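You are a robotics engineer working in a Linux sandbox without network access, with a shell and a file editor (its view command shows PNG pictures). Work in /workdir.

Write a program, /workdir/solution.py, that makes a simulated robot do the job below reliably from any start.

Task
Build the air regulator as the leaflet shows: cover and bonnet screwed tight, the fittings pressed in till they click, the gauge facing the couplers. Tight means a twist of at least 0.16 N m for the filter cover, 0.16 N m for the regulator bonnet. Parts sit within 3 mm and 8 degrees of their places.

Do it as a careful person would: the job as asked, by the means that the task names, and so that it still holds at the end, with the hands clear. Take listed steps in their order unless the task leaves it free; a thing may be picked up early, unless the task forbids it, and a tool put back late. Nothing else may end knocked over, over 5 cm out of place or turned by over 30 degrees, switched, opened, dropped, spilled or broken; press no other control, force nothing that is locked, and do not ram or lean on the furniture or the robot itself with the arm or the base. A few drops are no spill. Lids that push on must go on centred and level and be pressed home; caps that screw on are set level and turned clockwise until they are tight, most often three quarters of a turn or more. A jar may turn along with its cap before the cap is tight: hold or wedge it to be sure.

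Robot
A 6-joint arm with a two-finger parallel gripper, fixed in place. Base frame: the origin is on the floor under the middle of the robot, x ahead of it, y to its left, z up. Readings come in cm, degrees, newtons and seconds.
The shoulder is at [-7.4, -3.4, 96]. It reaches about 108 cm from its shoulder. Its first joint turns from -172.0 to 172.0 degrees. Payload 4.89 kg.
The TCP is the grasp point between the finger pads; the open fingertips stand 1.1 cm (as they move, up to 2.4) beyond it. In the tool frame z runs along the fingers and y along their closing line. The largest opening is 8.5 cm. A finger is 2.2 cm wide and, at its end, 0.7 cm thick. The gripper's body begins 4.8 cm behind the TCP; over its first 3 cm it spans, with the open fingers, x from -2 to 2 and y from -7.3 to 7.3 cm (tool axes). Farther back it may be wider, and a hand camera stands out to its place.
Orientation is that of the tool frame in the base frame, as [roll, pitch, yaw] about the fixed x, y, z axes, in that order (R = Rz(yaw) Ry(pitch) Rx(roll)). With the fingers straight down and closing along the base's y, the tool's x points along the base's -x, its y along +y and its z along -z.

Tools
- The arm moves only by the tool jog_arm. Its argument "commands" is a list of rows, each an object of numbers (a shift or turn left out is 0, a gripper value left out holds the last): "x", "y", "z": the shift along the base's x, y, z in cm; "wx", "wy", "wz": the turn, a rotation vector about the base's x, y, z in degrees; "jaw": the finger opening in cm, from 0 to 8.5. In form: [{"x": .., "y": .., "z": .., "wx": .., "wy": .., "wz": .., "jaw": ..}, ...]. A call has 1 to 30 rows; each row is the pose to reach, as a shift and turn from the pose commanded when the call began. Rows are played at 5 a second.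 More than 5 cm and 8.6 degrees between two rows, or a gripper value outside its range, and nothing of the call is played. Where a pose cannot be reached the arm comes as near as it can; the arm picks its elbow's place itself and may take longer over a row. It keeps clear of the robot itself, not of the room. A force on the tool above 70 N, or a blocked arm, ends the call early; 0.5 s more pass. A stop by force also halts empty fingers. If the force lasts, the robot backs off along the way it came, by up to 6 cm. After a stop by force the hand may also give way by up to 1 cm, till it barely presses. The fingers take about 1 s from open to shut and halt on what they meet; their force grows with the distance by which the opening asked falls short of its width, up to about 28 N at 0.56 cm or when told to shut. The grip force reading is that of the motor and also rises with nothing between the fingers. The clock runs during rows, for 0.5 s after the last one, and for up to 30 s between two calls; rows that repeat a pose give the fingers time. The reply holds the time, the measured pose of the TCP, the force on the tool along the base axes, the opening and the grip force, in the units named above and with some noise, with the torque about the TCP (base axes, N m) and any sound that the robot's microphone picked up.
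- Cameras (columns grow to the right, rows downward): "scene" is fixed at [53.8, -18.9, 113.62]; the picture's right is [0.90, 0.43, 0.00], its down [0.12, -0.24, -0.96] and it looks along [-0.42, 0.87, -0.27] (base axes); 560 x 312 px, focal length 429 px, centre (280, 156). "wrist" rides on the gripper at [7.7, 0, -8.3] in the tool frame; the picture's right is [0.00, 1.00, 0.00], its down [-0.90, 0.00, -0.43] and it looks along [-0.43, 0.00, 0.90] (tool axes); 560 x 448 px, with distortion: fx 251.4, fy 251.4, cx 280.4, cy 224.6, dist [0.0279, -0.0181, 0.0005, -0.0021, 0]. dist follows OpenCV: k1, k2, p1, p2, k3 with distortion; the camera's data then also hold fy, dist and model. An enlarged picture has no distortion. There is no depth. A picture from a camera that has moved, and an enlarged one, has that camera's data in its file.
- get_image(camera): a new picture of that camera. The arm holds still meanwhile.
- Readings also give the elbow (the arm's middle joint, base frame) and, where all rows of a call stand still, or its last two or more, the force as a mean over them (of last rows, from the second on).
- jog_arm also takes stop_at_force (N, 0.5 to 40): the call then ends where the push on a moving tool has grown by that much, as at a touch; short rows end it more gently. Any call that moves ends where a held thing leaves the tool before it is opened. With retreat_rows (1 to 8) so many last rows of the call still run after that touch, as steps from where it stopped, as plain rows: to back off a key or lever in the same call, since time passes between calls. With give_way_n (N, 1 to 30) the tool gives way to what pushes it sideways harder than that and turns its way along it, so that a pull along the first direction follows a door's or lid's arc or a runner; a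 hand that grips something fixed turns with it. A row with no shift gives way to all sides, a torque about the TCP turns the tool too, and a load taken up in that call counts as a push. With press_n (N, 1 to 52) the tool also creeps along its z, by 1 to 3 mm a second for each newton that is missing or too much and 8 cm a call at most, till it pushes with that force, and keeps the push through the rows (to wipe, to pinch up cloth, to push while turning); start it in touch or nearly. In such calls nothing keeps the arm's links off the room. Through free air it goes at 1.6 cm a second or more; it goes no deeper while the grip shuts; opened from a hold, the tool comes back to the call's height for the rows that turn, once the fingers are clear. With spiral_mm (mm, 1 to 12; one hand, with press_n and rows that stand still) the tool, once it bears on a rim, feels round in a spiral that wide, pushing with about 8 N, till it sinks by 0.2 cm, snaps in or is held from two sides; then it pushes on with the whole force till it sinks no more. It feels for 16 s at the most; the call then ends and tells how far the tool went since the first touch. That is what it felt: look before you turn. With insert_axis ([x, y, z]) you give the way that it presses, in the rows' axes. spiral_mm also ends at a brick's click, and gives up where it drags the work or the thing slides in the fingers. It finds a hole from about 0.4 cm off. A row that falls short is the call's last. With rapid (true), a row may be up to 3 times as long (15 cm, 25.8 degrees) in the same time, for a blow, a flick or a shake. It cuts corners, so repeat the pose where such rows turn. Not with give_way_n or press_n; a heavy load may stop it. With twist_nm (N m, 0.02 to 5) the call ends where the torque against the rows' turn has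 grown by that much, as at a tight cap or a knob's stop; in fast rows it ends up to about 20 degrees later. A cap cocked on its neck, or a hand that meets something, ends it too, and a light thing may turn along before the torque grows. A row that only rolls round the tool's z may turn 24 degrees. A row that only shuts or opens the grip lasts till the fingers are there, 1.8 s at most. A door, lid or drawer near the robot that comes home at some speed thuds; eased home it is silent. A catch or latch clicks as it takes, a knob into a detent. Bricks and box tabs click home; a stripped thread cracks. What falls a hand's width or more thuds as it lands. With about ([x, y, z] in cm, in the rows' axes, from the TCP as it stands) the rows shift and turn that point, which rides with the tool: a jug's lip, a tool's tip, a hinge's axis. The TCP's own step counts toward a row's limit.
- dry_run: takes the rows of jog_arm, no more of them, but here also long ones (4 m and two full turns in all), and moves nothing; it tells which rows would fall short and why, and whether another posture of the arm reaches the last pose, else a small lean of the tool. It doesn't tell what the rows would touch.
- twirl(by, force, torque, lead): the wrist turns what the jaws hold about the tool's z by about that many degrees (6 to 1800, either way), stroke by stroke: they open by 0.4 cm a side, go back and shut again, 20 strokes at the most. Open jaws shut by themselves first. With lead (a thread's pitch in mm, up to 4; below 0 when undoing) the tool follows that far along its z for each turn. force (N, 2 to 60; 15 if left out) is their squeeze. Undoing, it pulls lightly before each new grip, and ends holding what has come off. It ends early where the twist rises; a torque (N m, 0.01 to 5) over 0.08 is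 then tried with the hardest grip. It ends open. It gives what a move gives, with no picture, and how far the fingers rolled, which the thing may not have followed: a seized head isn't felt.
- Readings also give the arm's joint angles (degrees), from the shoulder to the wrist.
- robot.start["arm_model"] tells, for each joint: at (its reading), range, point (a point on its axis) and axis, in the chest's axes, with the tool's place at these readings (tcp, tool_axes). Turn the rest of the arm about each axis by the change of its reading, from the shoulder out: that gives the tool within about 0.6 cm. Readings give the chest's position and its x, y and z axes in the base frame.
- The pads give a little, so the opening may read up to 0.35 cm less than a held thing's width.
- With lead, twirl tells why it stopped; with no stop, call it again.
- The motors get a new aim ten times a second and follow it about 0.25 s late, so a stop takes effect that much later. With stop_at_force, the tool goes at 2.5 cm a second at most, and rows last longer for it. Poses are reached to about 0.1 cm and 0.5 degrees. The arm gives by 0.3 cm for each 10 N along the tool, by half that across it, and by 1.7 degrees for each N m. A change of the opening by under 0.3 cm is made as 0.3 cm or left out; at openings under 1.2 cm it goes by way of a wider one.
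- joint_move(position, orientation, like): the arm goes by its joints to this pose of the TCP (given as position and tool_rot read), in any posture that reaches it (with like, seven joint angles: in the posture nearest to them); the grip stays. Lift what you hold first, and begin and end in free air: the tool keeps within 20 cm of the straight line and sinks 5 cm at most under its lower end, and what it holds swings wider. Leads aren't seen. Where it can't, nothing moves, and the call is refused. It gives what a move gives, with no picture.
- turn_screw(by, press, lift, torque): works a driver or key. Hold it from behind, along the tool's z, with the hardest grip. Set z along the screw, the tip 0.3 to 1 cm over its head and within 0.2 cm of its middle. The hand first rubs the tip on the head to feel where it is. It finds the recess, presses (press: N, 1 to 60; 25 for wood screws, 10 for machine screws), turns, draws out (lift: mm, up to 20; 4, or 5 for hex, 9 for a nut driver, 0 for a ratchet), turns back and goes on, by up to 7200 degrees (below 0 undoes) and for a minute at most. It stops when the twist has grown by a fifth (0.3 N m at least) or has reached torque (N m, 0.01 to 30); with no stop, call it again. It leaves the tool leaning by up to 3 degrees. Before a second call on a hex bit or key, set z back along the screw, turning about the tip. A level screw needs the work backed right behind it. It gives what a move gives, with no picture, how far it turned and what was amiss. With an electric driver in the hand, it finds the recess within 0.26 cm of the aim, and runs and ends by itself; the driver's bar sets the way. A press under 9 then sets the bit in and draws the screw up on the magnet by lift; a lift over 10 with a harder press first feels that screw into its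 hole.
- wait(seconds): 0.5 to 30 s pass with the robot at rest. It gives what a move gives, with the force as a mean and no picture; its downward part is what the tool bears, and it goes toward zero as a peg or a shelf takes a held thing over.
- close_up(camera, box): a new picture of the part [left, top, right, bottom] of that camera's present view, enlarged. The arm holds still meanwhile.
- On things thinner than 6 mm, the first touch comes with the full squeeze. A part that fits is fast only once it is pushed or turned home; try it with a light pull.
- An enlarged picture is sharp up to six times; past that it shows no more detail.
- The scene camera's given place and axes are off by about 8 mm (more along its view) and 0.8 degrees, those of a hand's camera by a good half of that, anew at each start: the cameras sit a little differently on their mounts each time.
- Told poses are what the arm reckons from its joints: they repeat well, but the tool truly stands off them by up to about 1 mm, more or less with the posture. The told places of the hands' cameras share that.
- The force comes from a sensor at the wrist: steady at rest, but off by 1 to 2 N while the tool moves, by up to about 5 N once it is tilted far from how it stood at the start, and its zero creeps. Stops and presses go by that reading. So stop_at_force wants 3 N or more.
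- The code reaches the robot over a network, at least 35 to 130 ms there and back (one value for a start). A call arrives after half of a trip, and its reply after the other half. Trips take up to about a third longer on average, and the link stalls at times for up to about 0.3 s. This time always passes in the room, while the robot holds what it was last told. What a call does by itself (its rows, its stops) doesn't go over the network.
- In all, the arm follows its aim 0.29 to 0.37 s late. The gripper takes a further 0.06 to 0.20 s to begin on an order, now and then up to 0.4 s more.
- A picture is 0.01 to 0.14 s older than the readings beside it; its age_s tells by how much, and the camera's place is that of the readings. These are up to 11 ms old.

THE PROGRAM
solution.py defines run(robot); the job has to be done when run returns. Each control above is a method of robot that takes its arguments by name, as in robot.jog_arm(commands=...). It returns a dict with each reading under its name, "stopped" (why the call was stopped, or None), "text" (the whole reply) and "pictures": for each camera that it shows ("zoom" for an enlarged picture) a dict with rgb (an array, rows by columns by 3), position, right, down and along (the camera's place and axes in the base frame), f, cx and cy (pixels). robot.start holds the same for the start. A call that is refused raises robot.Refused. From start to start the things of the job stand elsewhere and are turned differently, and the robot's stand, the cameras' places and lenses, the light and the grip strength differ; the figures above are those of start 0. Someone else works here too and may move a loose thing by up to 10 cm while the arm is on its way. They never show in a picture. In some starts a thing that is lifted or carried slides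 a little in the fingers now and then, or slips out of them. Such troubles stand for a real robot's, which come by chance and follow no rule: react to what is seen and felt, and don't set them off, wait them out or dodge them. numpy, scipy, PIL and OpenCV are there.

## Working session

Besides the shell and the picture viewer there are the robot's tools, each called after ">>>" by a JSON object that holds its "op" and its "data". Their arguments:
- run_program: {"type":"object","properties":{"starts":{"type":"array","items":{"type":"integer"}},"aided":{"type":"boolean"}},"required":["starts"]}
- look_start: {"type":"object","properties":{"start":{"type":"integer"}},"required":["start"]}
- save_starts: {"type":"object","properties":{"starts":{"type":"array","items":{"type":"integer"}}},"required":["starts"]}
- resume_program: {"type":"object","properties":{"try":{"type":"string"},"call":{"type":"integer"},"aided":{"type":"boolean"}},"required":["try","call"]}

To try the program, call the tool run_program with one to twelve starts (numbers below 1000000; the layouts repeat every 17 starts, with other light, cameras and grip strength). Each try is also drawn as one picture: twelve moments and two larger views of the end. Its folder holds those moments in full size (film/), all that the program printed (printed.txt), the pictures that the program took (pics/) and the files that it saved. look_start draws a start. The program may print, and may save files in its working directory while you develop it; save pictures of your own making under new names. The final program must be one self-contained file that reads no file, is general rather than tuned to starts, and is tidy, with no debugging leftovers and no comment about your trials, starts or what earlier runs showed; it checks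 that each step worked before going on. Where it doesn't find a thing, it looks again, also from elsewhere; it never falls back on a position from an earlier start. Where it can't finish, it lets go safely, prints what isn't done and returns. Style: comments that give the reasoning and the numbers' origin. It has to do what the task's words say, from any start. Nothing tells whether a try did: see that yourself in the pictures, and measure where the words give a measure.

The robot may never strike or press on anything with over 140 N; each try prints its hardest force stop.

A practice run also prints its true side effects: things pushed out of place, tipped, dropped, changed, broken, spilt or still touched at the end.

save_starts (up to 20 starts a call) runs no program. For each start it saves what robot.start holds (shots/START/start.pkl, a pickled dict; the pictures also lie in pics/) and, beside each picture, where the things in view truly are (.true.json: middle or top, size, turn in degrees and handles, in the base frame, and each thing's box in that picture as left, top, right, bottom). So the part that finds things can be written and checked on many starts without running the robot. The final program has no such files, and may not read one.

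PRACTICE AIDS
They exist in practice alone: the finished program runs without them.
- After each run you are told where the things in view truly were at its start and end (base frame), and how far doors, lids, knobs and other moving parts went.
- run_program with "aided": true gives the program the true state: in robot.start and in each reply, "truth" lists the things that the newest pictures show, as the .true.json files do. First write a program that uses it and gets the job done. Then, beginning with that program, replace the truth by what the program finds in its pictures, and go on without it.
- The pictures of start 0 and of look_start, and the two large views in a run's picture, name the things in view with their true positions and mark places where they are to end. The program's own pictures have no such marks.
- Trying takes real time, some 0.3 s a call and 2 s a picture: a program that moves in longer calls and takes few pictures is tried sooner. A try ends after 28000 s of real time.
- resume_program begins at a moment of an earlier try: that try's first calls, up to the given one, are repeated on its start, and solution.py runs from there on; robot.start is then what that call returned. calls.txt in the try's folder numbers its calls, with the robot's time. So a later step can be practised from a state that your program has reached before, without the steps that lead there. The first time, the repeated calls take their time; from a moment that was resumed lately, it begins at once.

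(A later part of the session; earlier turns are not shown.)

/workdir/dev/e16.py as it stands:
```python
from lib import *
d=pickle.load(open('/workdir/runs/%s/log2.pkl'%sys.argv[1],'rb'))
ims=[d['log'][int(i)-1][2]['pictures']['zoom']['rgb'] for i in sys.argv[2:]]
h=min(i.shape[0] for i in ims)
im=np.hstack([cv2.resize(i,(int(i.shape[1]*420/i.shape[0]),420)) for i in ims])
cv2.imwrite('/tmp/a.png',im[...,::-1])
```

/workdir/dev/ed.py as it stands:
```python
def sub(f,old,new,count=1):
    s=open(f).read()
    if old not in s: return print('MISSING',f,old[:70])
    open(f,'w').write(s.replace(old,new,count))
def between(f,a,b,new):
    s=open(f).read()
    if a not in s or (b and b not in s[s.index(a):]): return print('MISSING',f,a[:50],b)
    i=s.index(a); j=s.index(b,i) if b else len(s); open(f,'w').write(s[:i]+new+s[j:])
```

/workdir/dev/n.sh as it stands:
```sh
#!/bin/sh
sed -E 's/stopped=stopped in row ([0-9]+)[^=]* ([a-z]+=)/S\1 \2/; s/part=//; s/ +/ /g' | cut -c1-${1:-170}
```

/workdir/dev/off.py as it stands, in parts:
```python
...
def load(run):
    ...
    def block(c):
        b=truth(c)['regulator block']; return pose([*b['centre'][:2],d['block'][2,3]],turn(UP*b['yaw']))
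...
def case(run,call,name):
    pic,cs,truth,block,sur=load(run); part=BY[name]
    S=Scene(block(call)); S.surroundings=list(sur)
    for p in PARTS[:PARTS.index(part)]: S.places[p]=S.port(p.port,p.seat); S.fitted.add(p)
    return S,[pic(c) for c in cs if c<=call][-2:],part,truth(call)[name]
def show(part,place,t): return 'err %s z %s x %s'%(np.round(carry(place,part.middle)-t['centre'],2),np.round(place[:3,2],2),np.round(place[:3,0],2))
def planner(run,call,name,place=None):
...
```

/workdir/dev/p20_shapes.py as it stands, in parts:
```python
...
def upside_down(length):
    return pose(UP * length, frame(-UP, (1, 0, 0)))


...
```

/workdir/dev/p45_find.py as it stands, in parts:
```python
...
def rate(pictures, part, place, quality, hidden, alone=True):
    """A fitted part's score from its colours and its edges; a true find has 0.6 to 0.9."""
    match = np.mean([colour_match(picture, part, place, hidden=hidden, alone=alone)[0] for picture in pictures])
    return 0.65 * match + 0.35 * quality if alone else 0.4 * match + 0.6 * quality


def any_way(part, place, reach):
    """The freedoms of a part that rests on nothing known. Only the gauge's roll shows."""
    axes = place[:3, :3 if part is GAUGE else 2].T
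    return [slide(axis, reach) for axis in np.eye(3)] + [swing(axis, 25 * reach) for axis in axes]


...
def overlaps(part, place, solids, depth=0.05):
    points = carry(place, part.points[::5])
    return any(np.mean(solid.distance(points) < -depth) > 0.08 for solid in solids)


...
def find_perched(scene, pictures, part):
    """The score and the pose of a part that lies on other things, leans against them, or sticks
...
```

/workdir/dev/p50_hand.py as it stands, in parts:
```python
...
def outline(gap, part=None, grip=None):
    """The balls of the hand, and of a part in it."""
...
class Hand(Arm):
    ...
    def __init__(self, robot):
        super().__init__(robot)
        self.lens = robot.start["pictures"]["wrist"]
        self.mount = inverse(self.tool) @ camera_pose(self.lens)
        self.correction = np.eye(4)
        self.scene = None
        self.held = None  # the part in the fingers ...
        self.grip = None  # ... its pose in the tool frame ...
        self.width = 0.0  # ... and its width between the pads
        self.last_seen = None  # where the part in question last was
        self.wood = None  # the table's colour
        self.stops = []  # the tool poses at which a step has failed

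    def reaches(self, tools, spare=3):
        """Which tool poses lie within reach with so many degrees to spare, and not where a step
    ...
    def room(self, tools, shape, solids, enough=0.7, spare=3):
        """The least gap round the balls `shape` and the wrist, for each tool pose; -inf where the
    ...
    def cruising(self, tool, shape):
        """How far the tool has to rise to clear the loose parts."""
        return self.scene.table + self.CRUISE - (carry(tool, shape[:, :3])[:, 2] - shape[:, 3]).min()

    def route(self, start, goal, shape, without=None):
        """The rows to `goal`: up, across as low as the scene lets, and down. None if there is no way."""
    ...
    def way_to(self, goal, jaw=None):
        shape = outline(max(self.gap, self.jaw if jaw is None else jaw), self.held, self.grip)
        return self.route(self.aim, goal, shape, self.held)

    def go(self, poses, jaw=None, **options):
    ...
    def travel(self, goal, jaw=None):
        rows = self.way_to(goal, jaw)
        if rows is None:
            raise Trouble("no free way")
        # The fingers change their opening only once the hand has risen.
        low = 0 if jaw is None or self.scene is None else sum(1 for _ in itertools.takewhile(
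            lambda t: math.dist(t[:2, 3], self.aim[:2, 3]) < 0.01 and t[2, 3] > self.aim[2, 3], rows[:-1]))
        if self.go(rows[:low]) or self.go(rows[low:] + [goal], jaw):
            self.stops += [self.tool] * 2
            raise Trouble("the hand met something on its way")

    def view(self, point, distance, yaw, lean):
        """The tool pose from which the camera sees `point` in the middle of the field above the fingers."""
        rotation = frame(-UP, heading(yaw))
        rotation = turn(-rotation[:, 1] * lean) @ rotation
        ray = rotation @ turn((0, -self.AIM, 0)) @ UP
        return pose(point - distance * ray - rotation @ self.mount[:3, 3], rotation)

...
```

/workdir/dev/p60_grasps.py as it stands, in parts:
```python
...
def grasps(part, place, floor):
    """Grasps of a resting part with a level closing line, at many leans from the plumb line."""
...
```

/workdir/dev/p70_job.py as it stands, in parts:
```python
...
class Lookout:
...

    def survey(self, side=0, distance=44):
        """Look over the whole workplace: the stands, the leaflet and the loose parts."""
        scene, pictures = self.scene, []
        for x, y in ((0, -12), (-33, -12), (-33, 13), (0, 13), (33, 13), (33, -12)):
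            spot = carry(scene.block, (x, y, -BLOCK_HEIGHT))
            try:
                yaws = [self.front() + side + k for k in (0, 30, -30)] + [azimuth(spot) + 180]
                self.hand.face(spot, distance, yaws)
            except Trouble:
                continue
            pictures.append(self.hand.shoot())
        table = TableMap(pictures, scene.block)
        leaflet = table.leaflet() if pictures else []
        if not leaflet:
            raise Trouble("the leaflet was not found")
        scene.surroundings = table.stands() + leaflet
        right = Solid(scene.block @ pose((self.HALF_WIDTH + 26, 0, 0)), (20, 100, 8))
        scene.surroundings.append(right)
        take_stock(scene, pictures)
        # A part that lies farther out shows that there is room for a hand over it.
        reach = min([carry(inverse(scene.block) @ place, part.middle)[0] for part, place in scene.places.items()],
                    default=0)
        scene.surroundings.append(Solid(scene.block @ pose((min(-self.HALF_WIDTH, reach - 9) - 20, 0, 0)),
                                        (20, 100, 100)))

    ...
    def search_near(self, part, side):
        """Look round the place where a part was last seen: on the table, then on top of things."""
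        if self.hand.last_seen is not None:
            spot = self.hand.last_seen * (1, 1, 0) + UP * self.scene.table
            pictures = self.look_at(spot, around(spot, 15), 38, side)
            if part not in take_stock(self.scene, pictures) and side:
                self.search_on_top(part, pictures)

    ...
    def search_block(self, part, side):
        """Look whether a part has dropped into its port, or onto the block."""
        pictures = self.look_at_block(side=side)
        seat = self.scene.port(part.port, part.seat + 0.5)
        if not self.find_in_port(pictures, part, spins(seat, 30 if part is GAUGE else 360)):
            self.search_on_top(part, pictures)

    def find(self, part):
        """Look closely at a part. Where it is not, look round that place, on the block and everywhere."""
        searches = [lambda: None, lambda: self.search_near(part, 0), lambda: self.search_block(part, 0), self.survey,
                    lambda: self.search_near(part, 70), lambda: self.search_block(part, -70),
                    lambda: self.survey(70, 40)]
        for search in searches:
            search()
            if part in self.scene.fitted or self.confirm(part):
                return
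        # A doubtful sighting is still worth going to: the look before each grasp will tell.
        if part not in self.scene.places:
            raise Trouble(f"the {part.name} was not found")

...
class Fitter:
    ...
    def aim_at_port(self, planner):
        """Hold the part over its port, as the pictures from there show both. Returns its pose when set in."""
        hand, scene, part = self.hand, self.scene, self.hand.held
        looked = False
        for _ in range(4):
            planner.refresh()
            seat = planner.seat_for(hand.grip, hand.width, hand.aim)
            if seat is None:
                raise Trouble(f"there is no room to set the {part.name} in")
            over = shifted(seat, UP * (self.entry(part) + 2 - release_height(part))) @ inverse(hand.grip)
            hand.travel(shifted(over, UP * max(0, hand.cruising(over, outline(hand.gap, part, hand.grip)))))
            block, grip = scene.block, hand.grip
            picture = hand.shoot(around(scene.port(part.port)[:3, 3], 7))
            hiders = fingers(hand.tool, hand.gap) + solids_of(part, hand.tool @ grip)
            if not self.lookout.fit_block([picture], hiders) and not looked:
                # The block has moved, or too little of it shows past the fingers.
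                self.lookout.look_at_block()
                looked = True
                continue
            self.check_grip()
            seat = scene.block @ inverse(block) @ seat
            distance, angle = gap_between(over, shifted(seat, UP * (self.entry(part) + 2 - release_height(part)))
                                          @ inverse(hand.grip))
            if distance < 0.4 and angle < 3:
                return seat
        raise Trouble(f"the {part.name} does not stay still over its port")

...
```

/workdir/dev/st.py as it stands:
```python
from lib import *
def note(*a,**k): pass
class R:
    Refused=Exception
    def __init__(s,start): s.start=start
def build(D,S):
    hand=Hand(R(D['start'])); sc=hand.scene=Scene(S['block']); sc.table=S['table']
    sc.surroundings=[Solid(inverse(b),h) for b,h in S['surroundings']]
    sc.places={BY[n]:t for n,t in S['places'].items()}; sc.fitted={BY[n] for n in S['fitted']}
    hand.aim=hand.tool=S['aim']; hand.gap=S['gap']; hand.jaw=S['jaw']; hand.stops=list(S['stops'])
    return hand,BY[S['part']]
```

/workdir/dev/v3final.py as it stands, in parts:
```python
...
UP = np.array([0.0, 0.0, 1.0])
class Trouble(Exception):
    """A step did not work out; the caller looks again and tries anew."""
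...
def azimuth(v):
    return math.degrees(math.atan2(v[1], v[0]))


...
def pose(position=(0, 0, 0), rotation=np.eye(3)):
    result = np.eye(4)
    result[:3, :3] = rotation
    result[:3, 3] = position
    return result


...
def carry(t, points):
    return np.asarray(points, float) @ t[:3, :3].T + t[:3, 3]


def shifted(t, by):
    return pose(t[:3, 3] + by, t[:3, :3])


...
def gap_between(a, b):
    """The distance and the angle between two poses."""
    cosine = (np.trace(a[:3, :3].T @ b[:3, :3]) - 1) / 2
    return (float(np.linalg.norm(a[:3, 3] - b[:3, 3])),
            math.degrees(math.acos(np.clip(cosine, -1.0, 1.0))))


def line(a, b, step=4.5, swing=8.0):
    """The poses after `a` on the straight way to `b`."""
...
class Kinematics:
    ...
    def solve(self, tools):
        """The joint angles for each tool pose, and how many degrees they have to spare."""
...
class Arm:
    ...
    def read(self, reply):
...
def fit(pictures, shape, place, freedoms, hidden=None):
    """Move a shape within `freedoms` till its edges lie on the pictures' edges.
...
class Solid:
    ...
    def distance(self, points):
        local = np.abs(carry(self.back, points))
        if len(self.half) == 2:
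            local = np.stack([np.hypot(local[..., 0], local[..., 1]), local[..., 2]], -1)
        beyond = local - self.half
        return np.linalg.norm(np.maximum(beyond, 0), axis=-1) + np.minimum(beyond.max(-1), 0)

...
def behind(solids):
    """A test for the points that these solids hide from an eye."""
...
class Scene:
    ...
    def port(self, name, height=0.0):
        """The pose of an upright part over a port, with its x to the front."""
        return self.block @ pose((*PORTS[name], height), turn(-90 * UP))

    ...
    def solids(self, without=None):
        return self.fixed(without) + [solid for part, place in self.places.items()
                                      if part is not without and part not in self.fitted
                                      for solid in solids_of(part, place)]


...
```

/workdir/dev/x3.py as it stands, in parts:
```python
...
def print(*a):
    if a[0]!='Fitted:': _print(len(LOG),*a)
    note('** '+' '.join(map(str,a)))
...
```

>>> {"op": "run_program", "data": {"starts": [8,1,9,10,13,14,15,16], "aided": true}}

```text
start 8: the program ran to its end; ended at 1259 s after 512 calls; force stops 0; side effects: none; picture: runs/042_start8/film.png
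truly, at the start (base frame, cm): filter element middle [20.7, 75.7, 76.0], turned -17.0 degrees; valve plunger middle [26.2, 68.4, 76.5], turned -56.0 degrees; coil spring middle [57.4, 38.7, 75.5], turned -168.0 degrees; hose nipple middle [26.8, 75.4, 74.9], turned -130.0 degrees; red coupler middle [37.6, 63.8, 75.1], turned -50.0 degrees; yellow coupler middle [37.2, 77.3, 75.1], turned 80.0 degrees; blue coupler middle [32.3, 41.2, 75.1], turned -93.0 degrees; safety valve middle [49.9, 48.3, 74.9], turned -48.0 degrees; pressure gauge middle [22.6, 47.7, 75.1], turned 65.0 degrees; filter cover middle [0.0, 63.1, 76.1], turned 42.0 degrees; regulator bonnet middle [57.7, 50.0, 75.9], turned -160.0 degrees; regulator block middle [32.5, 53.7, 75.9], turned -45.0 degrees; wooden stand middle [15.2, 68.2, 75.1], turned -45.0 degrees
truly, at the end (base frame, cm): hose nipple middle [24.6, 57.5, 77.9], turned -146.0 degrees; red coupler middle [27.4, 54.6, 78.0], turned 178.0 degrees; yellow coupler middle [30.3, 51.7, 78.0], turned -160.0 degrees; blue coupler middle [33.1, 48.7, 78.0], turned 109.0 degrees; safety valve middle [36.0, 45.8, 78.3], turned -36.0 degrees; pressure gauge middle [39.0, 50.1, 78.9], turned -46.0 degrees; filter cover middle [29.3, 60.2, 79.5], turned 39.0 degrees; regulator bonnet middle [34.2, 55.1, 80.0], turned -30.0 degrees; wooden stand middle [47.0, 36.4, 75.1], turned -45.0 degrees; regulator block middle [32.5, 53.8, 75.9], turned -46.0 degrees; leaflet middle [54.3, 82.6, 87.3], turned -46.0 degrees; wooden stand middle [15.2, 68.2, 75.1], turned -45.0 degrees
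59 Trouble: the filter cover slipped out of the fingers
128 Trouble: the coil spring slipped out of the fingers
197 Trouble: the pressure gauge slipped out of the fingers
251 Trouble: the pressure gauge is no longer where it was
263 Trouble: the pressure gauge slipped out of the fingers
345 Trouble: the hose nipple slipped out of the fingers
389 Trouble: the blue coupler slipped out of the fingers
512 The regulator is built.
cpu 355 calls 512

start 1: the program ran to its end; ended at 1165 s after 514 calls; force stops 0; side effects: none; picture: runs/042_start1/film.png
truly, at the start (base frame, cm): filter element middle [44.8, 53.5, 76.0], turned 35.0 degrees; valve plunger middle [79.0, 7.5, 76.5], turned 119.0 degrees; coil spring middle [51.8, 4.2, 75.5], turned -79.0 degrees; hose nipple middle [64.3, 58.7, 74.9], turned -84.0 degrees; red coupler middle [74.1, 44.8, 75.1], turned 136.0 degrees; yellow coupler middle [71.1, 28.3, 75.1], turned -60.0 degrees; blue coupler middle [69.8, -4.6, 75.1], turned -92.0 degrees; safety valve middle [48.1, 10.8, 74.9], turned 153.0 degrees; pressure gauge middle [76.5, 17.3, 75.1], turned 111.0 degrees; filter cover middle [75.4, 36.5, 76.1], turned -116.0 degrees; regulator bonnet middle [45.7, -3.3, 75.9], turned 130.0 degrees; wooden stand middle [59.0, 2.5, 75.1], turned -90.0 degrees; regulator block middle [61.0, 25.0, 75.9], turned -90.0 degrees
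truly, at the end (base frame, cm): hose nipple middle [57.8, 33.2, 77.9], turned -169.0 degrees; red coupler middle [57.9, 29.1, 78.0], turned -116.0 degrees; yellow coupler middle [57.9, 25.0, 78.0], turned 140.0 degrees; blue coupler middle [57.9, 20.9, 78.0], turned -175.0 degrees; safety valve middle [57.9, 16.8, 78.3], turned -43.0 degrees; pressure gauge middle [63.1, 17.8, 78.9], turned -89.0 degrees; filter cover middle [63.0, 31.8, 79.5], turned 123.0 degrees; regulator bonnet middle [63.1, 24.8, 80.0], turned -114.0 degrees; wooden stand middle [59.0, 2.5, 75.1], turned -90.0 degrees; regulator block middle [61.0, 25.0, 75.9], turned -90.0 degrees; leaflet middle [96.1, 21.0, 87.3], turned -95.0 degrees; wooden stand middle [59.0, 47.5, 75.1], turned -90.0 degrees
40 Trouble: the filter element slipped out of the fingers
108 Trouble: the coil spring is no longer where it was
124 Trouble: the coil spring slipped out of the fingers
231 Trouble: the gauge does not face the couplers
261 Trouble: the safety valve slipped out of the fingers
318 Trouble: the hose nipple slipped out of the fingers
377 Trouble: the blue coupler slipped out of the fingers
436 Trouble: the yellow coupler slipped out of the fingers
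478 Trouble: the red coupler slipped out of the fingers
514 The regulator is built.
cpu 164 calls 514

start 9: the program ran to its end; ended at 1225 s after 495 calls; force stops 0; side effects: none; picture: runs/042_start9/film.png
truly, at the start (base frame, cm): filter element middle [17.7, 80.2, 76.0], turned -97.0 degrees; valve plunger middle [52.3, 45.3, 76.5], turned -38.0 degrees; coil spring middle [37.4, 74.1, 75.5], turned 52.0 degrees; hose nipple middle [30.5, 81.7, 74.9], turned -104.0 degrees; red coupler middle [8.4, 64.9, 75.1], turned 130.0 degrees; yellow coupler middle [26.9, 41.7, 75.1], turned 18.0 degrees; blue coupler middle [18.4, 49.3, 75.1], turned 47.0 degrees; safety valve middle [14.9, 55.9, 74.9], turned 131.0 degrees; pressure gauge middle [35.0, 38.6, 75.1], turned 157.0 degrees; filter cover middle [30.1, 71.5, 76.1], turned 165.0 degrees; regulator bonnet middle [44.5, 44.7, 75.9], turned 138.0 degrees; wooden stand middle [11.7, 71.8, 75.1], turned -45.0 degrees; regulator block middle [29.0, 57.3, 75.9], turned -45.0 degrees
truly, at the end (base frame, cm): hose nipple middle [32.3, 90.3, 75.0], turned 175.0 degrees; red coupler middle [8.4, 64.9, 75.1], turned 130.0 degrees; yellow coupler middle [26.9, 41.7, 75.1], turned 18.0 degrees; blue coupler middle [3.4, 57.1, 75.1], turned -30.0 degrees; safety valve middle [32.5, 49.4, 78.3], turned -100.0 degrees; pressure gauge middle [35.4, 53.7, 78.9], turned -45.0 degrees; filter cover middle [25.6, 63.6, 79.5], turned -32.0 degrees; regulator bonnet middle [30.5, 58.7, 80.0], turned -54.0 degrees; leaflet middle [56.8, 80.1, 87.3], turned -45.0 degrees; regulator block middle [28.9, 57.3, 75.9], turned -45.0 degrees; wooden stand middle [11.7, 71.8, 75.1], turned -45.0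 degrees
115 Trouble: the coil spring slipped out of the fingers
125 Trouble: the coil spring is no longer where it was
131 Trouble: the coil spring is no longer where it was
156 Trouble: the coil spring does not go into its port
251 Trouble: the pressure gauge slipped out of the fingers
283 Trouble: the pressure gauge slipped out of the fingers
345 Trouble: the gauge does not face the couplers
375 Trouble: the safety valve slipped out of the fingers
435 Trouble: the hose nipple slipped out of the fingers
443 Trouble: the hose nipple cannot be taken where it lies
447 Trouble: the hose nipple cannot be taken where it lies
451 Trouble: the hose nipple cannot be taken where it lies
455 Trouble: the hose nipple cannot be taken where it lies
459 Trouble: the hose nipple cannot be taken where it lies
463 Trouble: the hose nipple cannot be taken where it lies
467 Trouble: the hose nipple cannot be taken where it lies
471 Trouble: the hose nipple cannot be taken where it lies
475 Trouble: the hose nipple cannot be taken where it lies
479 Trouble: the hose nipple cannot be taken where it lies
483 Trouble: the hose nipple cannot be taken where it lies
487 Trouble: the hose nipple cannot be taken where it lies
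491 Trouble: the hose nipple cannot be taken where it lies
495 Trouble: the hose nipple cannot be taken where it lies
495 Stopped: the hose nipple cannot be taken where it lies
495 Not done: hose nipple, blue coupler, yellow coupler, red coupler
cpu 296 calls 495

start 10: the program ran to its end; ended at 1006 s after 461 calls; force stops 0; side effects: none; picture: runs/042_start10/film.png
truly, at the start (base frame, cm): filter element middle [34.6, 63.8, 76.0], turned 121.0 degrees; valve plunger middle [65.7, 41.9, 76.5], turned -22.0 degrees; coil spring middle [37.4, 72.5, 75.5], turned 109.0 degrees; hose nipple middle [31.2, 77.4, 74.9], turned 48.0 degrees; red coupler middle [10.6, 49.9, 75.1], turned -167.0 degrees; yellow coupler middle [21.8, 47.5, 75.1], turned -158.0 degrees; blue coupler middle [23.7, 40.5, 75.1], turned -173.0 degrees; safety valve middle [25.1, 36.8, 74.9], turned 145.0 degrees; pressure gauge middle [42.0, 57.6, 75.1], turned -169.0 degrees; filter cover middle [16.1, 56.1, 76.1], turned -120.0 degrees; regulator bonnet middle [52.7, 47.0, 75.9], turned -116.0 degrees; cylinder liner middle [75.7, 15.6, 76.5], turned -45.0 degrees; wooden stand middle [43.5, 40.0, 75.1], turned -45.0 degrees; valve plate middle [84.9, 9.9, 74.5], turned -48.0 degrees
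truly, at the end (base frame, cm): hose nipple middle [21.0, 60.9, 77.9], turned -148.0 degrees; red coupler middle [23.9, 58.0, 78.0], turned -137.0 degrees; yellow coupler middle [26.8, 55.1, 78.0], turned 105.0 degrees; blue coupler middle [29.7, 52.2, 78.0], turned 179.0 degrees; safety valve middle [32.6, 49.3, 78.3], turned -66.0 degrees; pressure gauge middle [35.6, 53.7, 78.9], turned -45.0 degrees; filter cover middle [25.7, 63.6, 79.5], turned -132.0 degrees; regulator bonnet middle [30.6, 58.6, 80.0], turned 25.0 degrees; wooden stand middle [43.5, 40.0, 75.1], turned -45.0 degrees; regulator block middle [29.0, 57.3, 75.9], turned -45.0 degrees; leaflet middle [53.0, 80.8, 87.3], turned -49.0 degrees; wooden stand middle [11.7, 71.8, 75.1], turned -45.0 degrees
38 Trouble: the filter element slipped out of the fingers
90 Trouble: the valve plunger slipped out of the fingers
148 Trouble: the regulator bonnet is no longer where it was
236 Trouble: the safety valve slipped out of the fingers
295 Trouble: the hose nipple slipped out of the fingers
365 Trouble: the yellow coupler slipped out of the fingers
425 Trouble: the red coupler slipped out of the fingers
461 The regulator is built.
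cpu 155 calls 461

start 13: the program ran to its end; ended at 1293 s after 568 calls; force stops 0; side effects: none; picture: runs/042_start13/film.png
truly, at the start (base frame, cm): filter element middle [40.1, 71.8, 76.0], turned -152.0 degrees; valve plunger middle [39.6, 62.2, 76.5], turned -32.0 degrees; coil spring middle [35.6, 37.1, 75.5], turned -50.0 degrees; hose nipple middle [19.0, 70.9, 74.9], turned -31.0 degrees; red coupler middle [20.3, 38.7, 75.1], turned 173.0 degrees; yellow coupler middle [7.8, 45.2, 75.1], turned 149.0 degrees; blue coupler middle [35.3, 20.3, 75.1], turned 73.0 degrees; safety valve middle [40.3, 28.5, 74.9], turned -96.0 degrees; pressure gauge middle [66.5, 30.0, 75.1], turned 40.0 degrees; filter cover middle [32.0, 86.1, 76.1], turned -1.0 degrees; regulator bonnet middle [59.1, 35.4, 75.9], turned -19.0 degrees; wooden stand middle [50.6, 32.9, 75.1], turned -45.0 degrees; regulator block middle [36.1, 50.2, 75.9], turned -45.0 degrees; wooden stand middle [18.7, 64.7, 75.1], turned -45.0 degrees
truly, at the end (base frame, cm): hose nipple middle [27.8, 54.2, 77.9], turned -175.0 degrees; red coupler middle [30.4, 51.0, 78.0], turned 13.0 degrees; yellow coupler middle [33.0, 47.9, 78.0], turned -136.0 degrees; blue coupler middle [35.6, 44.7, 78.0], turned 92.0 degrees; safety valve middle [38.2, 41.5, 78.3], turned -139.0 degrees; pressure gauge middle [41.6, 45.6, 78.9], turned -51.0 degrees; filter cover middle [32.7, 56.4, 79.5], turned 157.0 degrees; regulator bonnet middle [37.2, 51.0, 80.0], turned -53.0 degrees; wooden stand middle [50.6, 32.8, 75.1], turned -44.0 degrees; regulator block middle [35.4, 49.8, 75.9], turned -51.0 degrees; leaflet middle [60.1, 73.9, 87.3], turned -45.0 degrees; wooden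 stand middle [18.7, 64.7, 75.1], turned -45.0 degrees
60 Trouble: the filter cover slipped out of the fingers
147 Trouble: the coil spring slipped out of the fingers
184 Trouble: the regulator bonnet slipped out of the fingers
236 Trouble: the pressure gauge slipped out of the fingers
287 Trouble: the safety valve slipped out of the fingers
346 Trouble: the hose nipple slipped out of the fingers
361 Trouble: the hose nipple slipped out of the fingers
418 Trouble: the blue coupler slipped out of the fingers
460 Trouble: the yellow coupler slipped out of the fingers
518 Trouble: the red coupler slipped out of the fingers
568 The regulator is built.
cpu 219 calls 568

start 14: the program ran to its end; ended at 711 s after 444 calls; force stops 0; side effects: none; picture: runs/042_start14/film.png
truly, at the start (base frame, cm): filter element middle [41.1, 80.0, 76.0], turned 118.0 degrees; valve plunger middle [60.8, 51.7, 76.5], turned -20.0 degrees; coil spring middle [63.7, 45.3, 75.5], turned 29.0 degrees; hose nipple middle [10.5, 77.7, 74.9], turned -119.0 degrees; red coupler middle [41.6, 71.5, 75.1], turned 42.0 degrees; yellow coupler middle [26.3, 47.9, 75.1], turned 50.0 degrees; blue coupler middle [45.6, 32.3, 75.1], turned -50.0 degrees; safety valve middle [46.6, 69.4, 74.9], turned 167.0 degrees; pressure gauge middle [36.4, 46.9, 75.1], turned -37.0 degrees; filter cover middle [28.0, 83.0, 76.1], turned -94.0 degrees; regulator bonnet middle [56.4, 58.0, 75.9], turned -26.0 degrees; wooden stand middle [50.6, 47.0, 75.1], turned -45.0 degrees; regulator block middle [36.1, 64.3, 75.9], turned -45.0 degrees
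truly, at the end (base frame, cm): filter element middle [32.8, 70.7, 78.8], turned 124.0 degrees; valve plunger middle [60.8, 51.7, 76.5], turned -20.0 degrees; coil spring middle [63.7, 45.3, 75.5], turned 29.0 degrees; hose nipple middle [10.5, 77.7, 74.9], turned -119.0 degrees; red coupler middle [41.6, 71.5, 75.1], turned 42.0 degrees; yellow coupler middle [26.3, 47.9, 75.1], turned 50.0 degrees; blue coupler middle [45.6, 32.3, 75.1], turned -50.0 degrees; safety valve middle [46.6, 69.4, 74.9], turned 167.0 degrees; pressure gauge middle [36.4, 46.9, 75.1], turned -37.0 degrees; filter cover middle [33.8, 65.2, 79.4], turned 59.0 degrees; regulator bonnet middle [56.4, 58.0, 75.9], turned -26.0 degrees; regulator block middle [36.1, 64.3, 75.9], turned -45.0 degrees; wooden stand middle [18.7, 78.8, 75.1], turned -45.0 degrees; wooden stand middle [50.6, 47.0, 75.1], turned -45.0 degrees; leaflet middle [61.9, 83.1, 87.3], turned -37.0 degrees
58 Trouble: the filter cover slipped out of the fingers
88 Trouble: the filter cover does not go into its port
115 Trouble: the filter cover does not go into its port
142 Trouble: the filter cover does not go into its port
169 Trouble: the filter cover does not go into its port
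196 Trouble: the filter cover does not go into its port
223 Trouble: the filter cover does not go into its port
250 Trouble: the filter cover does not go into its port
277 Trouble: the filter cover does not go into its port
304 Trouble: the filter cover does not go into its port
331 Trouble: the filter cover does not go into its port
358 Trouble: the filter cover does not go into its port
385 Trouble: the filter cover does not go into its port
412 Trouble: the filter cover does not go into its port
439 Trouble: the filter cover does not go into its port
444 Stopped: the filter cover does not go into its port
444 Not done: filter cover, valve plunger, coil spring, regulator bonnet, pressure gauge, safety valve, hose nipple, blue coupler, yellow coupler, red coupler
cpu 143 calls 444

start 15: the program ran to its end; ended at 1335 s after 651 calls; force stops 0; side effects: none; picture: runs/042_start15/film.png
truly, at the start (base frame, cm): filter element middle [48.0, 83.1, 76.0], turned -54.0 degrees; valve plunger middle [61.7, 53.2, 76.5], turned 146.0 degrees; coil spring middle [72.3, 56.4, 75.5], turned -2.0 degrees; hose nipple middle [8.6, 79.7, 74.9], turned -93.0 degrees; red coupler middle [35.5, 87.5, 75.1], turned 16.0 degrees; yellow coupler middle [37.0, 51.2, 75.1], turned 55.0 degrees; blue coupler middle [60.7, 62.0, 75.1], turned -15.0 degrees; safety valve middle [40.8, 79.5, 74.9], turned 81.0 degrees; pressure gauge middle [54.5, 68.7, 75.1], turned -135.0 degrees; filter cover middle [3.8, 82.3, 76.1], turned -104.0 degrees; regulator bonnet middle [71.9, 45.9, 75.9], turned 137.0 degrees; wooden stand middle [54.1, 50.6, 75.1], turned -45.0 degrees
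truly, at the end (base frame, cm): filter element middle [36.3, 74.2, 78.8], turned -9.0 degrees; valve plunger middle [61.7, 53.2, 76.5], turned 146.0 degrees; coil spring middle [72.3, 56.4, 75.5], turned -2.0 degrees; hose nipple middle [8.6, 79.7, 74.9], turned -93.0 degrees; red coupler middle [35.5, 87.5, 75.1], turned 16.0 degrees; yellow coupler middle [37.0, 51.2, 75.1], turned 55.0 degrees; blue coupler middle [60.7, 62.0, 75.1], turned -15.0 degrees; safety valve middle [40.8, 79.6, 74.9], turned 81.0 degrees; pressure gauge middle [54.5, 68.7, 75.1], turned -135.0 degrees; filter cover middle [1.4, 56.4, 76.1], turned -120.0 degrees; regulator bonnet middle [71.9, 45.9, 75.9], turned 137.0 degrees; wooden stand middle [54.1, 50.6, 75.1], turned -45.0 degrees
38 Trouble: the filter element slipped out of the fingers
91 Trouble: the filter cover slipped out of the fingers
131 Trouble: the filter cover was not found
171 Trouble: the filter cover was not found
211 Trouble: the filter cover was not found
251 Trouble: the filter cover was not found
291 Trouble: the filter cover was not found
331 Trouble: the filter cover was not found
371 Trouble: the filter cover was not found
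411 Trouble: the filter cover was not found
451 Trouble: the filter cover was not found
491 Trouble: the filter cover was not found
531 Trouble: the filter cover was not found
571 Trouble: the filter cover was not found
611 Trouble: the filter cover was not found
651 Trouble: the filter cover was not found
651 Stopped: the filter cover was not found
651 Not done: filter cover, valve plunger, coil spring, regulator bonnet, pressure gauge, safety valve, hose nipple, blue coupler, yellow coupler, red coupler
cpu 422 calls 651

start 16: the program ran to its end; ended at 995 s after 414 calls; force stops 0; side effects: none; picture: runs/042_start16/film.png
truly, at the start (base frame, cm): filter element middle [45.7, 69.0, 76.0], turned 144.0 degrees; valve plunger middle [20.1, 50.4, 76.5], turned 146.0 degrees; coil spring middle [32.1, 75.1, 75.5], turned -93.0 degrees; hose nipple middle [17.3, 96.7, 74.9], turned -91.0 degrees; red coupler middle [7.2, 71.7, 75.1], turned 17.0 degrees; yellow coupler middle [27.7, 83.7, 75.1], turned -17.0 degrees; blue coupler middle [61.9, 60.7, 75.1], turned -57.0 degrees; safety valve middle [45.2, 58.3, 74.9], turned 167.0 degrees; pressure gauge middle [47.4, 36.3, 75.1], turned -39.0 degrees; filter cover middle [16.8, 61.4, 76.1], turned -74.0 degrees; regulator bonnet middle [51.9, 63.3, 75.9], turned -127.0 degrees; cylinder liner middle [72.1, 26.2, 76.5], turned -45.0 degrees; valve plate middle [81.3, 20.5, 74.5], turned -48.0 degrees
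truly, at the end (base frame, cm): hose nipple middle [17.5, 71.7, 78.0], turned 130.0 degrees; red coupler middle [7.2, 71.7, 75.1], turned 17.0 degrees; yellow coupler middle [27.7, 83.7, 75.1], turned -17.0 degrees; blue coupler middle [61.9, 60.7, 75.1], turned -57.0 degrees; safety valve middle [28.8, 59.8, 78.3], turned -137.0 degrees; pressure gauge middle [31.9, 64.1, 78.9], turned -46.0 degrees; filter cover middle [22.2, 74.3, 79.5], turned 89.0 degrees; regulator bonnet middle [27.1, 69.2, 80.0], turned -114.0 degrees; regulator block middle [25.4, 67.9, 75.9], turned -46.0 degrees; wooden stand middle [8.1, 82.4, 75.1], turned -45.0 degrees; wooden stand middle [40.3, 49.8, 75.1], turned -44.0 degrees; leaflet middle [49.4, 92.1, 87.3], turned -43.0 degrees
59 Trouble: the filter cover slipped out of the fingers
74 Trouble: the filter cover slipped out of the fingers
137 Trouble: the valve plunger slipped out of the fingers
176 Trouble: the coil spring slipped out of the fingers
214 Trouble: the regulator bonnet slipped out of the fingers
293 Trouble: the pressure gauge slipped out of the fingers
343 Trouble: the safety valve slipped out of the fingers
388 Trouble: there is no room to set the hose nipple in
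414 Trouble: no view of that place
414 Trouble: no view of that place
414 Trouble: no view of that place
414 Trouble: no view of that place
414 Trouble: no view of that place
414 Trouble: no view of that place
414 Trouble: no view of that place
414 Trouble: no view of that place
414 Trouble: no view of that place
414 Trouble: no view of that place
414 Trouble: no view of that place
414 Trouble: no view of that place
414 Trouble: no view of that place
414 Trouble: no view of that place
414 Stopped: no view of that place
414 Not done: hose nipple, blue coupler, yellow coupler, red coupler
cpu 290 calls 414
```

```bash
cd /workdir/dev; awk '$1>=370 && $1<=414' ../runs/042_start16/notes.txt | grep -v -E " measure " | ./n.sh 190 | cut -c1-190 | uniq | head -40; echo; awk '$1>=57 && $1<=100' ../runs/042_start14/notes.txt | ./n.sh 190 | cut -c1-190 | head -30; echo;  awk '$1>=435 && $1<=443' ../runs/042_start9/notes.txt | ./n.sh 190 | cut -c1-190
```

```text
374 930 block q=0.61 found=True shift=[-0.56, -0.08, 0.0] turn=3.72
377 939 HEARD sound=snap
377 939 pushed safety valve S20 heard=snap force=[-0.9, -0.2, 1.5] height=6.81
378 940 ** Fitted: safety valve 
382 945 confirm hose nipple score=0.75 q=0.59 place=@[17.43, 99.28, 74.96] z[-0.02, -1.0, 0.0] TRUE [17.3, 96.7, 74.9] yaw -91.0 tilt 90 err [0.08, 0.08, 0.06]
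382 945 plan hose nipple picks=34 score=2.37 lean=-20 bite=1.16 place=@[17.43, 99.28, 74.96] z[-0.02, -1.0, 0.0]
384 948 hover hose nipple score=0.72 distance=0.07 angle=0.02 place=@[17.43, 99.21, 74.96] z[-0.02, -1.0, 0.0] TRUE [17.3, 96.7, 74.9] yaw -91.0 tilt 90 err [0.09, 0.01, 0.06]
387 954 closed gap=1.89 width=1.90 force=[-0.7, 0.2, -0.1]
388 954 ** Trouble: there is no room to set the hose nipple in 
391 960 INJECT drop hose nipple tool=@[17.34, 95.77, 79.85] z[0.0, 0.34, -0.94]
401 972 confirm hose nipple score=0.72 q=0.60 place=@[18.34, 98.1, 74.96] z[-0.11, -0.99, 0.0] TRUE [17.9, 95.5, 75.0] yaw -7.0 tilt 90 err [0.16, 0.12, -0.04]
401 972 plan hose nipple picks=40 score=2.37 lean=-20 bite=1.16 place=@[18.34, 98.1, 74.96] z[-0.11, -0.99, 0.0]
403 976 hover hose nipple score=0.69 distance=0.04 angle=0.58 place=@[18.34, 98.07, 74.96] z[-0.12, -0.99, 0.0] TRUE [17.9, 95.5, 75.0] yaw -7.0 tilt 90 err [0.14, 0.09, -0.04]
406 982 closed gap=1.89 width=1.90 force=[-1.0, 0.0, 0.3]
409 987 block q=0.83 found=True shift=[-0.19, -0.35, 0.0] turn=2.41
410 987 grip hose nipple q=0.92 n=121 TRUE [17.5, 71.8, 83.5] yaw 133.0 tilt 0
410 987 slid tip=[-0.04, -0.0, 0.05] angle=0.00
412 992 lowered hose nipple stopped=None height=-0.94 force=[1.1, -0.9, -1.0]
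414 995 ** Trouble: no view of that place 
414 995 ** Stopped: no view of that place 
414 995 ** Not done: hose nipple, blue coupler, yellow coupler, red coupler 

 57 110 INJECT drop filter cover tool=@[27.12, 67.06, 84.59] z[0.38, 0.52, -0.77]
 58 112 ** Trouble: the filter cover slipped out of the fingers 
 66 124 block q=0.59 found=True shift=[0.01, 0.0, 0.0] turn=0.10
 66 124 measure filter cover q=0.12 score=0.15 off=[0.35, -0.24, 0.27] tilt=0.82 yaw=-0.00 TRUE [34.1, 65.2, 79.4] yaw 59.0 tilt 180
 66 124 perched filter cover score=0.73 place=@[34.14, 65.3, 77.25] z[-0.01, -0.03, 1.0] TRUE [34.1, 65.2, 79.4] yaw 59.0 tilt 180 err [0.02, 0.01, 0.5]
 70 142 confirm filter cover score=0.75 q=0.61 place=@[34.08, 65.25, 77.3] z[0.01, -0.01, 1.0] TRUE [34.1, 65.2, 79.4] yaw 59.0 tilt 180 err [0.0, 0.01, 0.55]
 70 142 plan filter cover picks=1498 score=3.37 lean=0 bite=3.06 place=@[34.08, 65.25, 77.3] z[0.01, -0.01, 1.0]
 72 152 hover filter cover score=0.61 distance=0.06 angle=0.00 place=@[34.03, 65.29, 77.3] z[0.01, -0.01, 1.0] TRUE [34.1, 65.2, 79.4] yaw 59.0 tilt 180 err [-0.05, 0.05, 0.55]
 75 157 closed gap=4.19 width=4.20 force=[0.0, 0.6, 1.2]
 78 159 block q=0.64 found=True shift=[0.01, 0.04, 0.0] turn=0.04
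 79 159 grip filter cover q=0.91 n=152 TRUE [32.8, 70.4, 85.0] yaw 65.0 tilt 179
 79 159 slid tip=[-0.03, -0.01, 0.03] angle=0.00
 81 162 lowered filter cover S7 height=4.49 force=[0.1, 0.3, 0.7]
 84 164 block q=0.61 found=True shift=[-0.0, -0.0, 0.0] turn=0.01
 85 164 grip filter cover q=0.92 n=152 TRUE [32.8, 70.5, 85.0] yaw 65.0 tilt 179
 85 164 slid tip=[0.0, -0.0, -0.0] angle=0.00
 87 167 lowered filter cover S6 height=4.50 force=[0.4, 0.4, 0.4]
 88 168 ** Trouble: the filter cover does not go into its port 
 97 182 confirm filter cover score=0.73 q=0.57 place=@[34.1, 65.2, 77.52] z[-0.0, 0.0, 1.0] TRUE [34.1, 65.2, 79.4] yaw 59.0 tilt 180 err [-0.01, 0.01, 0.77]
 97 182 plan filter cover picks=1621 score=3.37 lean=0 bite=3.60 place=@[34.1, 65.2, 77.52] z[-0.0, 0.0, 1.0]
 99 191 hover filter cover score=0.62 distance=0.07 angle=0.00 place=@[34.05, 65.24, 77.52] z[-0.0, 0.0, 1.0] TRUE [34.1, 65.2, 79.4] yaw 59.0 tilt 180 err [-0.06, 0.05, 0.77]

435 1112 ** Trouble: the hose nipple slipped out of the fingers 
443 1121 confirm hose nipple score=0.79 q=0.56 place=@[32.13, 87.92, 74.96] z[0.08, 1.0, 0.0] TRUE [32.3, 90.3, 75.0] yaw 175.0 tilt 90 err [0.02, 0.11, -0.04]
443 1121 plan hose nipple picks=0 score=-inf lean=None bite=None place=@[32.13, 87.92, 74.96] z[0.08, 1.0, 0.0]
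443 1121 detour score=-inf width=None lean=None
443 1121 ** Trouble: the hose nipple cannot be taken where it lies 
```

```bash
cd /workdir/dev; cat > e42.py <<'EOF'
exec(open('off.py').read())
pl,h,S,part=planner('042_start16',414,'hose nipple',1)
S.places[part]=S.port('in',-1.0); S.fitted.add(part)
print(np.round(h.aim,2),h.gap,h.kinematics.solve([h.aim]))
d=pickle.load(open('/workdir/runs/042_start16/log2.pkl','rb'))
for n,k,r in d['log'][406:414]:
    if n=='jog_arm': print(len(k['commands']),r['position'],r['joint angles'],r['stopped'])
for jaw in (8.5,h.gap):
    shape=outline(jaw); starts=[shifted(h.aim,UP*max(0,h.cruising(h.aim,shape)+e)) for e in (0,2,4,7,11,16,22)]
    print(jaw,np.round(h.kinematics.solve(starts)[1]),h.room(starts,shape,S.solids(),1.3,0))
    pt=S.block[:3,3]; g=h.view(pt,30,azimuth(pt-h.kinematics.base)+180,12); print(h.route(h.aim,g,shape) is not None)
EOF
python e42.py
```

```text
[[ 0.27 -0.63  0.73 16.03]
 [-0.21 -0.78 -0.59 72.89]
 [ 0.94  0.   -0.34 83.7 ]
 [ 0.    0.    0.    1.  ]] 2.57 (array([[ 86.232,  81.247,  11.783,  35.19 , 140.248, -25.907]]), array([-0.108]))
19 [16.01, 72.91, 84.43] [86.7, 76.3, 0.0, 21.2, 41.2, 142.2, -27.6] None
1 [16.01, 73.01, 84.42] [86.2, 81.8, 0.0, 9.6, 33.6, 140.2, -26.0] None
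17 [16.03, 72.91, 79.42] [86.2, 83.9, 0.0, 12.5, 38.5, 140.3, -25.9] None
3 [16.03, 72.92, 79.41] [86.2, 84.0, 0.0, 12.4, 38.5, 140.3, -25.9] None
5 [16.03, 72.89, 83.7] [86.2, 81.6, 0.0, 11.1, 34.8, 140.3, -25.9] None
8.5 [-0. -1. -3. -6. -6. -6. -6.] [-inf -inf -inf -inf -inf -inf -inf]
False
2.57 [-0. -1. -3. -6. -6. -6. -6.] [-inf -inf -inf -inf -inf -inf -inf]
False
```

```bash
cd /workdir/dev; cat > /tmp/e.py <<'EOF'
from ed import *
sub('p50_hand.py','''        self.stops = []  # the tool poses at which a step has failed
''','''        self.stops = []  # the tool poses at which a step has failed
        self.arrival = self.aim  # where the last travel ended
''')
sub('p50_hand.py','''        return self.route(self.aim, goal, shape, self.held)
''','''        rows = self.route(self.aim, goal, shape, self.held)
        # Small steps since the last travel may have led to the arm's bounds; then they are taken back first.
        if (rows is None and not self.reaches([self.aim])[0] and gap_between(self.aim, self.arrival)[1] < 10
                and math.dist(self.aim[:2, 3], self.arrival[:2, 3]) < 1.5):
            rows = self.route(self.arrival, goal, shape, self.held)
            return rows and line(self.aim, self.arrival) + rows
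        return rows
''')
sub('p50_hand.py','''            raise Trouble("the hand met something on its way")
''','''            raise Trouble("the hand met something on its way")
        self.arrival = goal
''')
sub('p70_job.py','if distance < 0.4 and angle < 3:','if distance < 0.4 and angle < 1.2:')
sub('p70_job.py','''    def survey(self, side=0, distance=44):
        """Look over the whole workplace: the stands, the leaflet and the loose parts."""
        scene, pictures = self.scene, []
        for x, y in ((0, -12), (-33, -12), (-33, 13), (0, 13), (33, 13), (33, -12)):
''','''    def survey(self, side=0, distance=44, beyond=()):
        """Look over the whole workplace: the stands, the leaflet and the loose parts."""
        scene, pictures = self.scene, []
        for x, y in ((0, -12), (-33, -12), (-33, 13), (0, 13), (33, 13), (33, -12), *beyond):
''')
sub('p70_job.py','''        searches = [lambda: None, lambda: self.search_near(part, 0), lambda: self.search_block(part, 0), self.survey,
                    lambda: self.search_near(part, 70), lambda: self.search_block(part, -70),
                    lambda: self.survey(70, 40)]
''','''        edge = [(x, -31) for x in (33, 0, -33)] + [(-56, -14), (-56, 13)]  # a round part can roll that far
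        searches = [lambda: None, lambda: self.search_near(part, 0), lambda: self.search_block(part, 0),
                    lambda: self.survey(beyond=edge), lambda: self.search_near(part, 70),
                    lambda: self.search_block(part, -70), lambda: self.survey(70, 40, edge)]
''')
EOF
PYTHONPATH=. python /tmp/e.py; cat > e43.py <<'EOF'
exec(open('off.py').read())
S,P,part,t=case('042_start14',70,'filter cover'); hidden=behind(S.solids(part))
up=pose(np.array(t['centre'])-UP*2.65)
for st in (up,up@upside_down(5.3)):
    pl=st
    for r in (.7,.3): pl,q=fit(P,part,pl,any_way(part,pl,r),hidden)
    print('q %.2f score %.2f'%(q,rate(P,part,pl,q,hidden,False)),show(part,pl,t),overlaps(part,pl,S.solids(part),.2))
s,pl=find_perched(S,P,part); print(s,show(part,pl,t))
pl,h,S,part=planner('042_start9',443,'hose nipple'); place=S.places[part]
G=list(grasps(part,place,S.table)); print(len(G),'reach',h.reaches([g.tool for g in G]).sum(),'best room',max(h.room([g.tool],outline(g.opening),pl.solids)[0] for g in G[::3]))
print([np.round(s.distance(carry(place,part.points)).min(),1) for s in S.surroundings])
EOF
python e43.py; python e16.py 042_start14 68 70; cp /tmp/a.png /tmp/a1.png; python e16.py 042_start9 439 443; python -c "
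import cv2,numpy as np
a=cv2.imread('/tmp/a1.png');b=cv2.imread('/tmp/a.png');cv2.imwrite('/tmp/a.png',np.hstack([a,b]))"
```

```text
q 0.62 score 0.76 err [-0.01  0.03  0.78] z [-0. -0.  1.] x [ 1. -0.  0.] False
q 0.60 score 0.76 err [-0.01  0.03 -0.07] z [ 0.    0.01 -1.  ] x [ 1. -0.  0.] False
0.7572125534865398 err [-0.    0.02 -0.05] z [-0.    0.01 -1.  ] x [ 1. -0. -0.]
264 reach 84 best room -0.14480486109181712
[np.float64(46.5), np.float64(23.1), np.float64(1.5), np.float64(17.7)]
```

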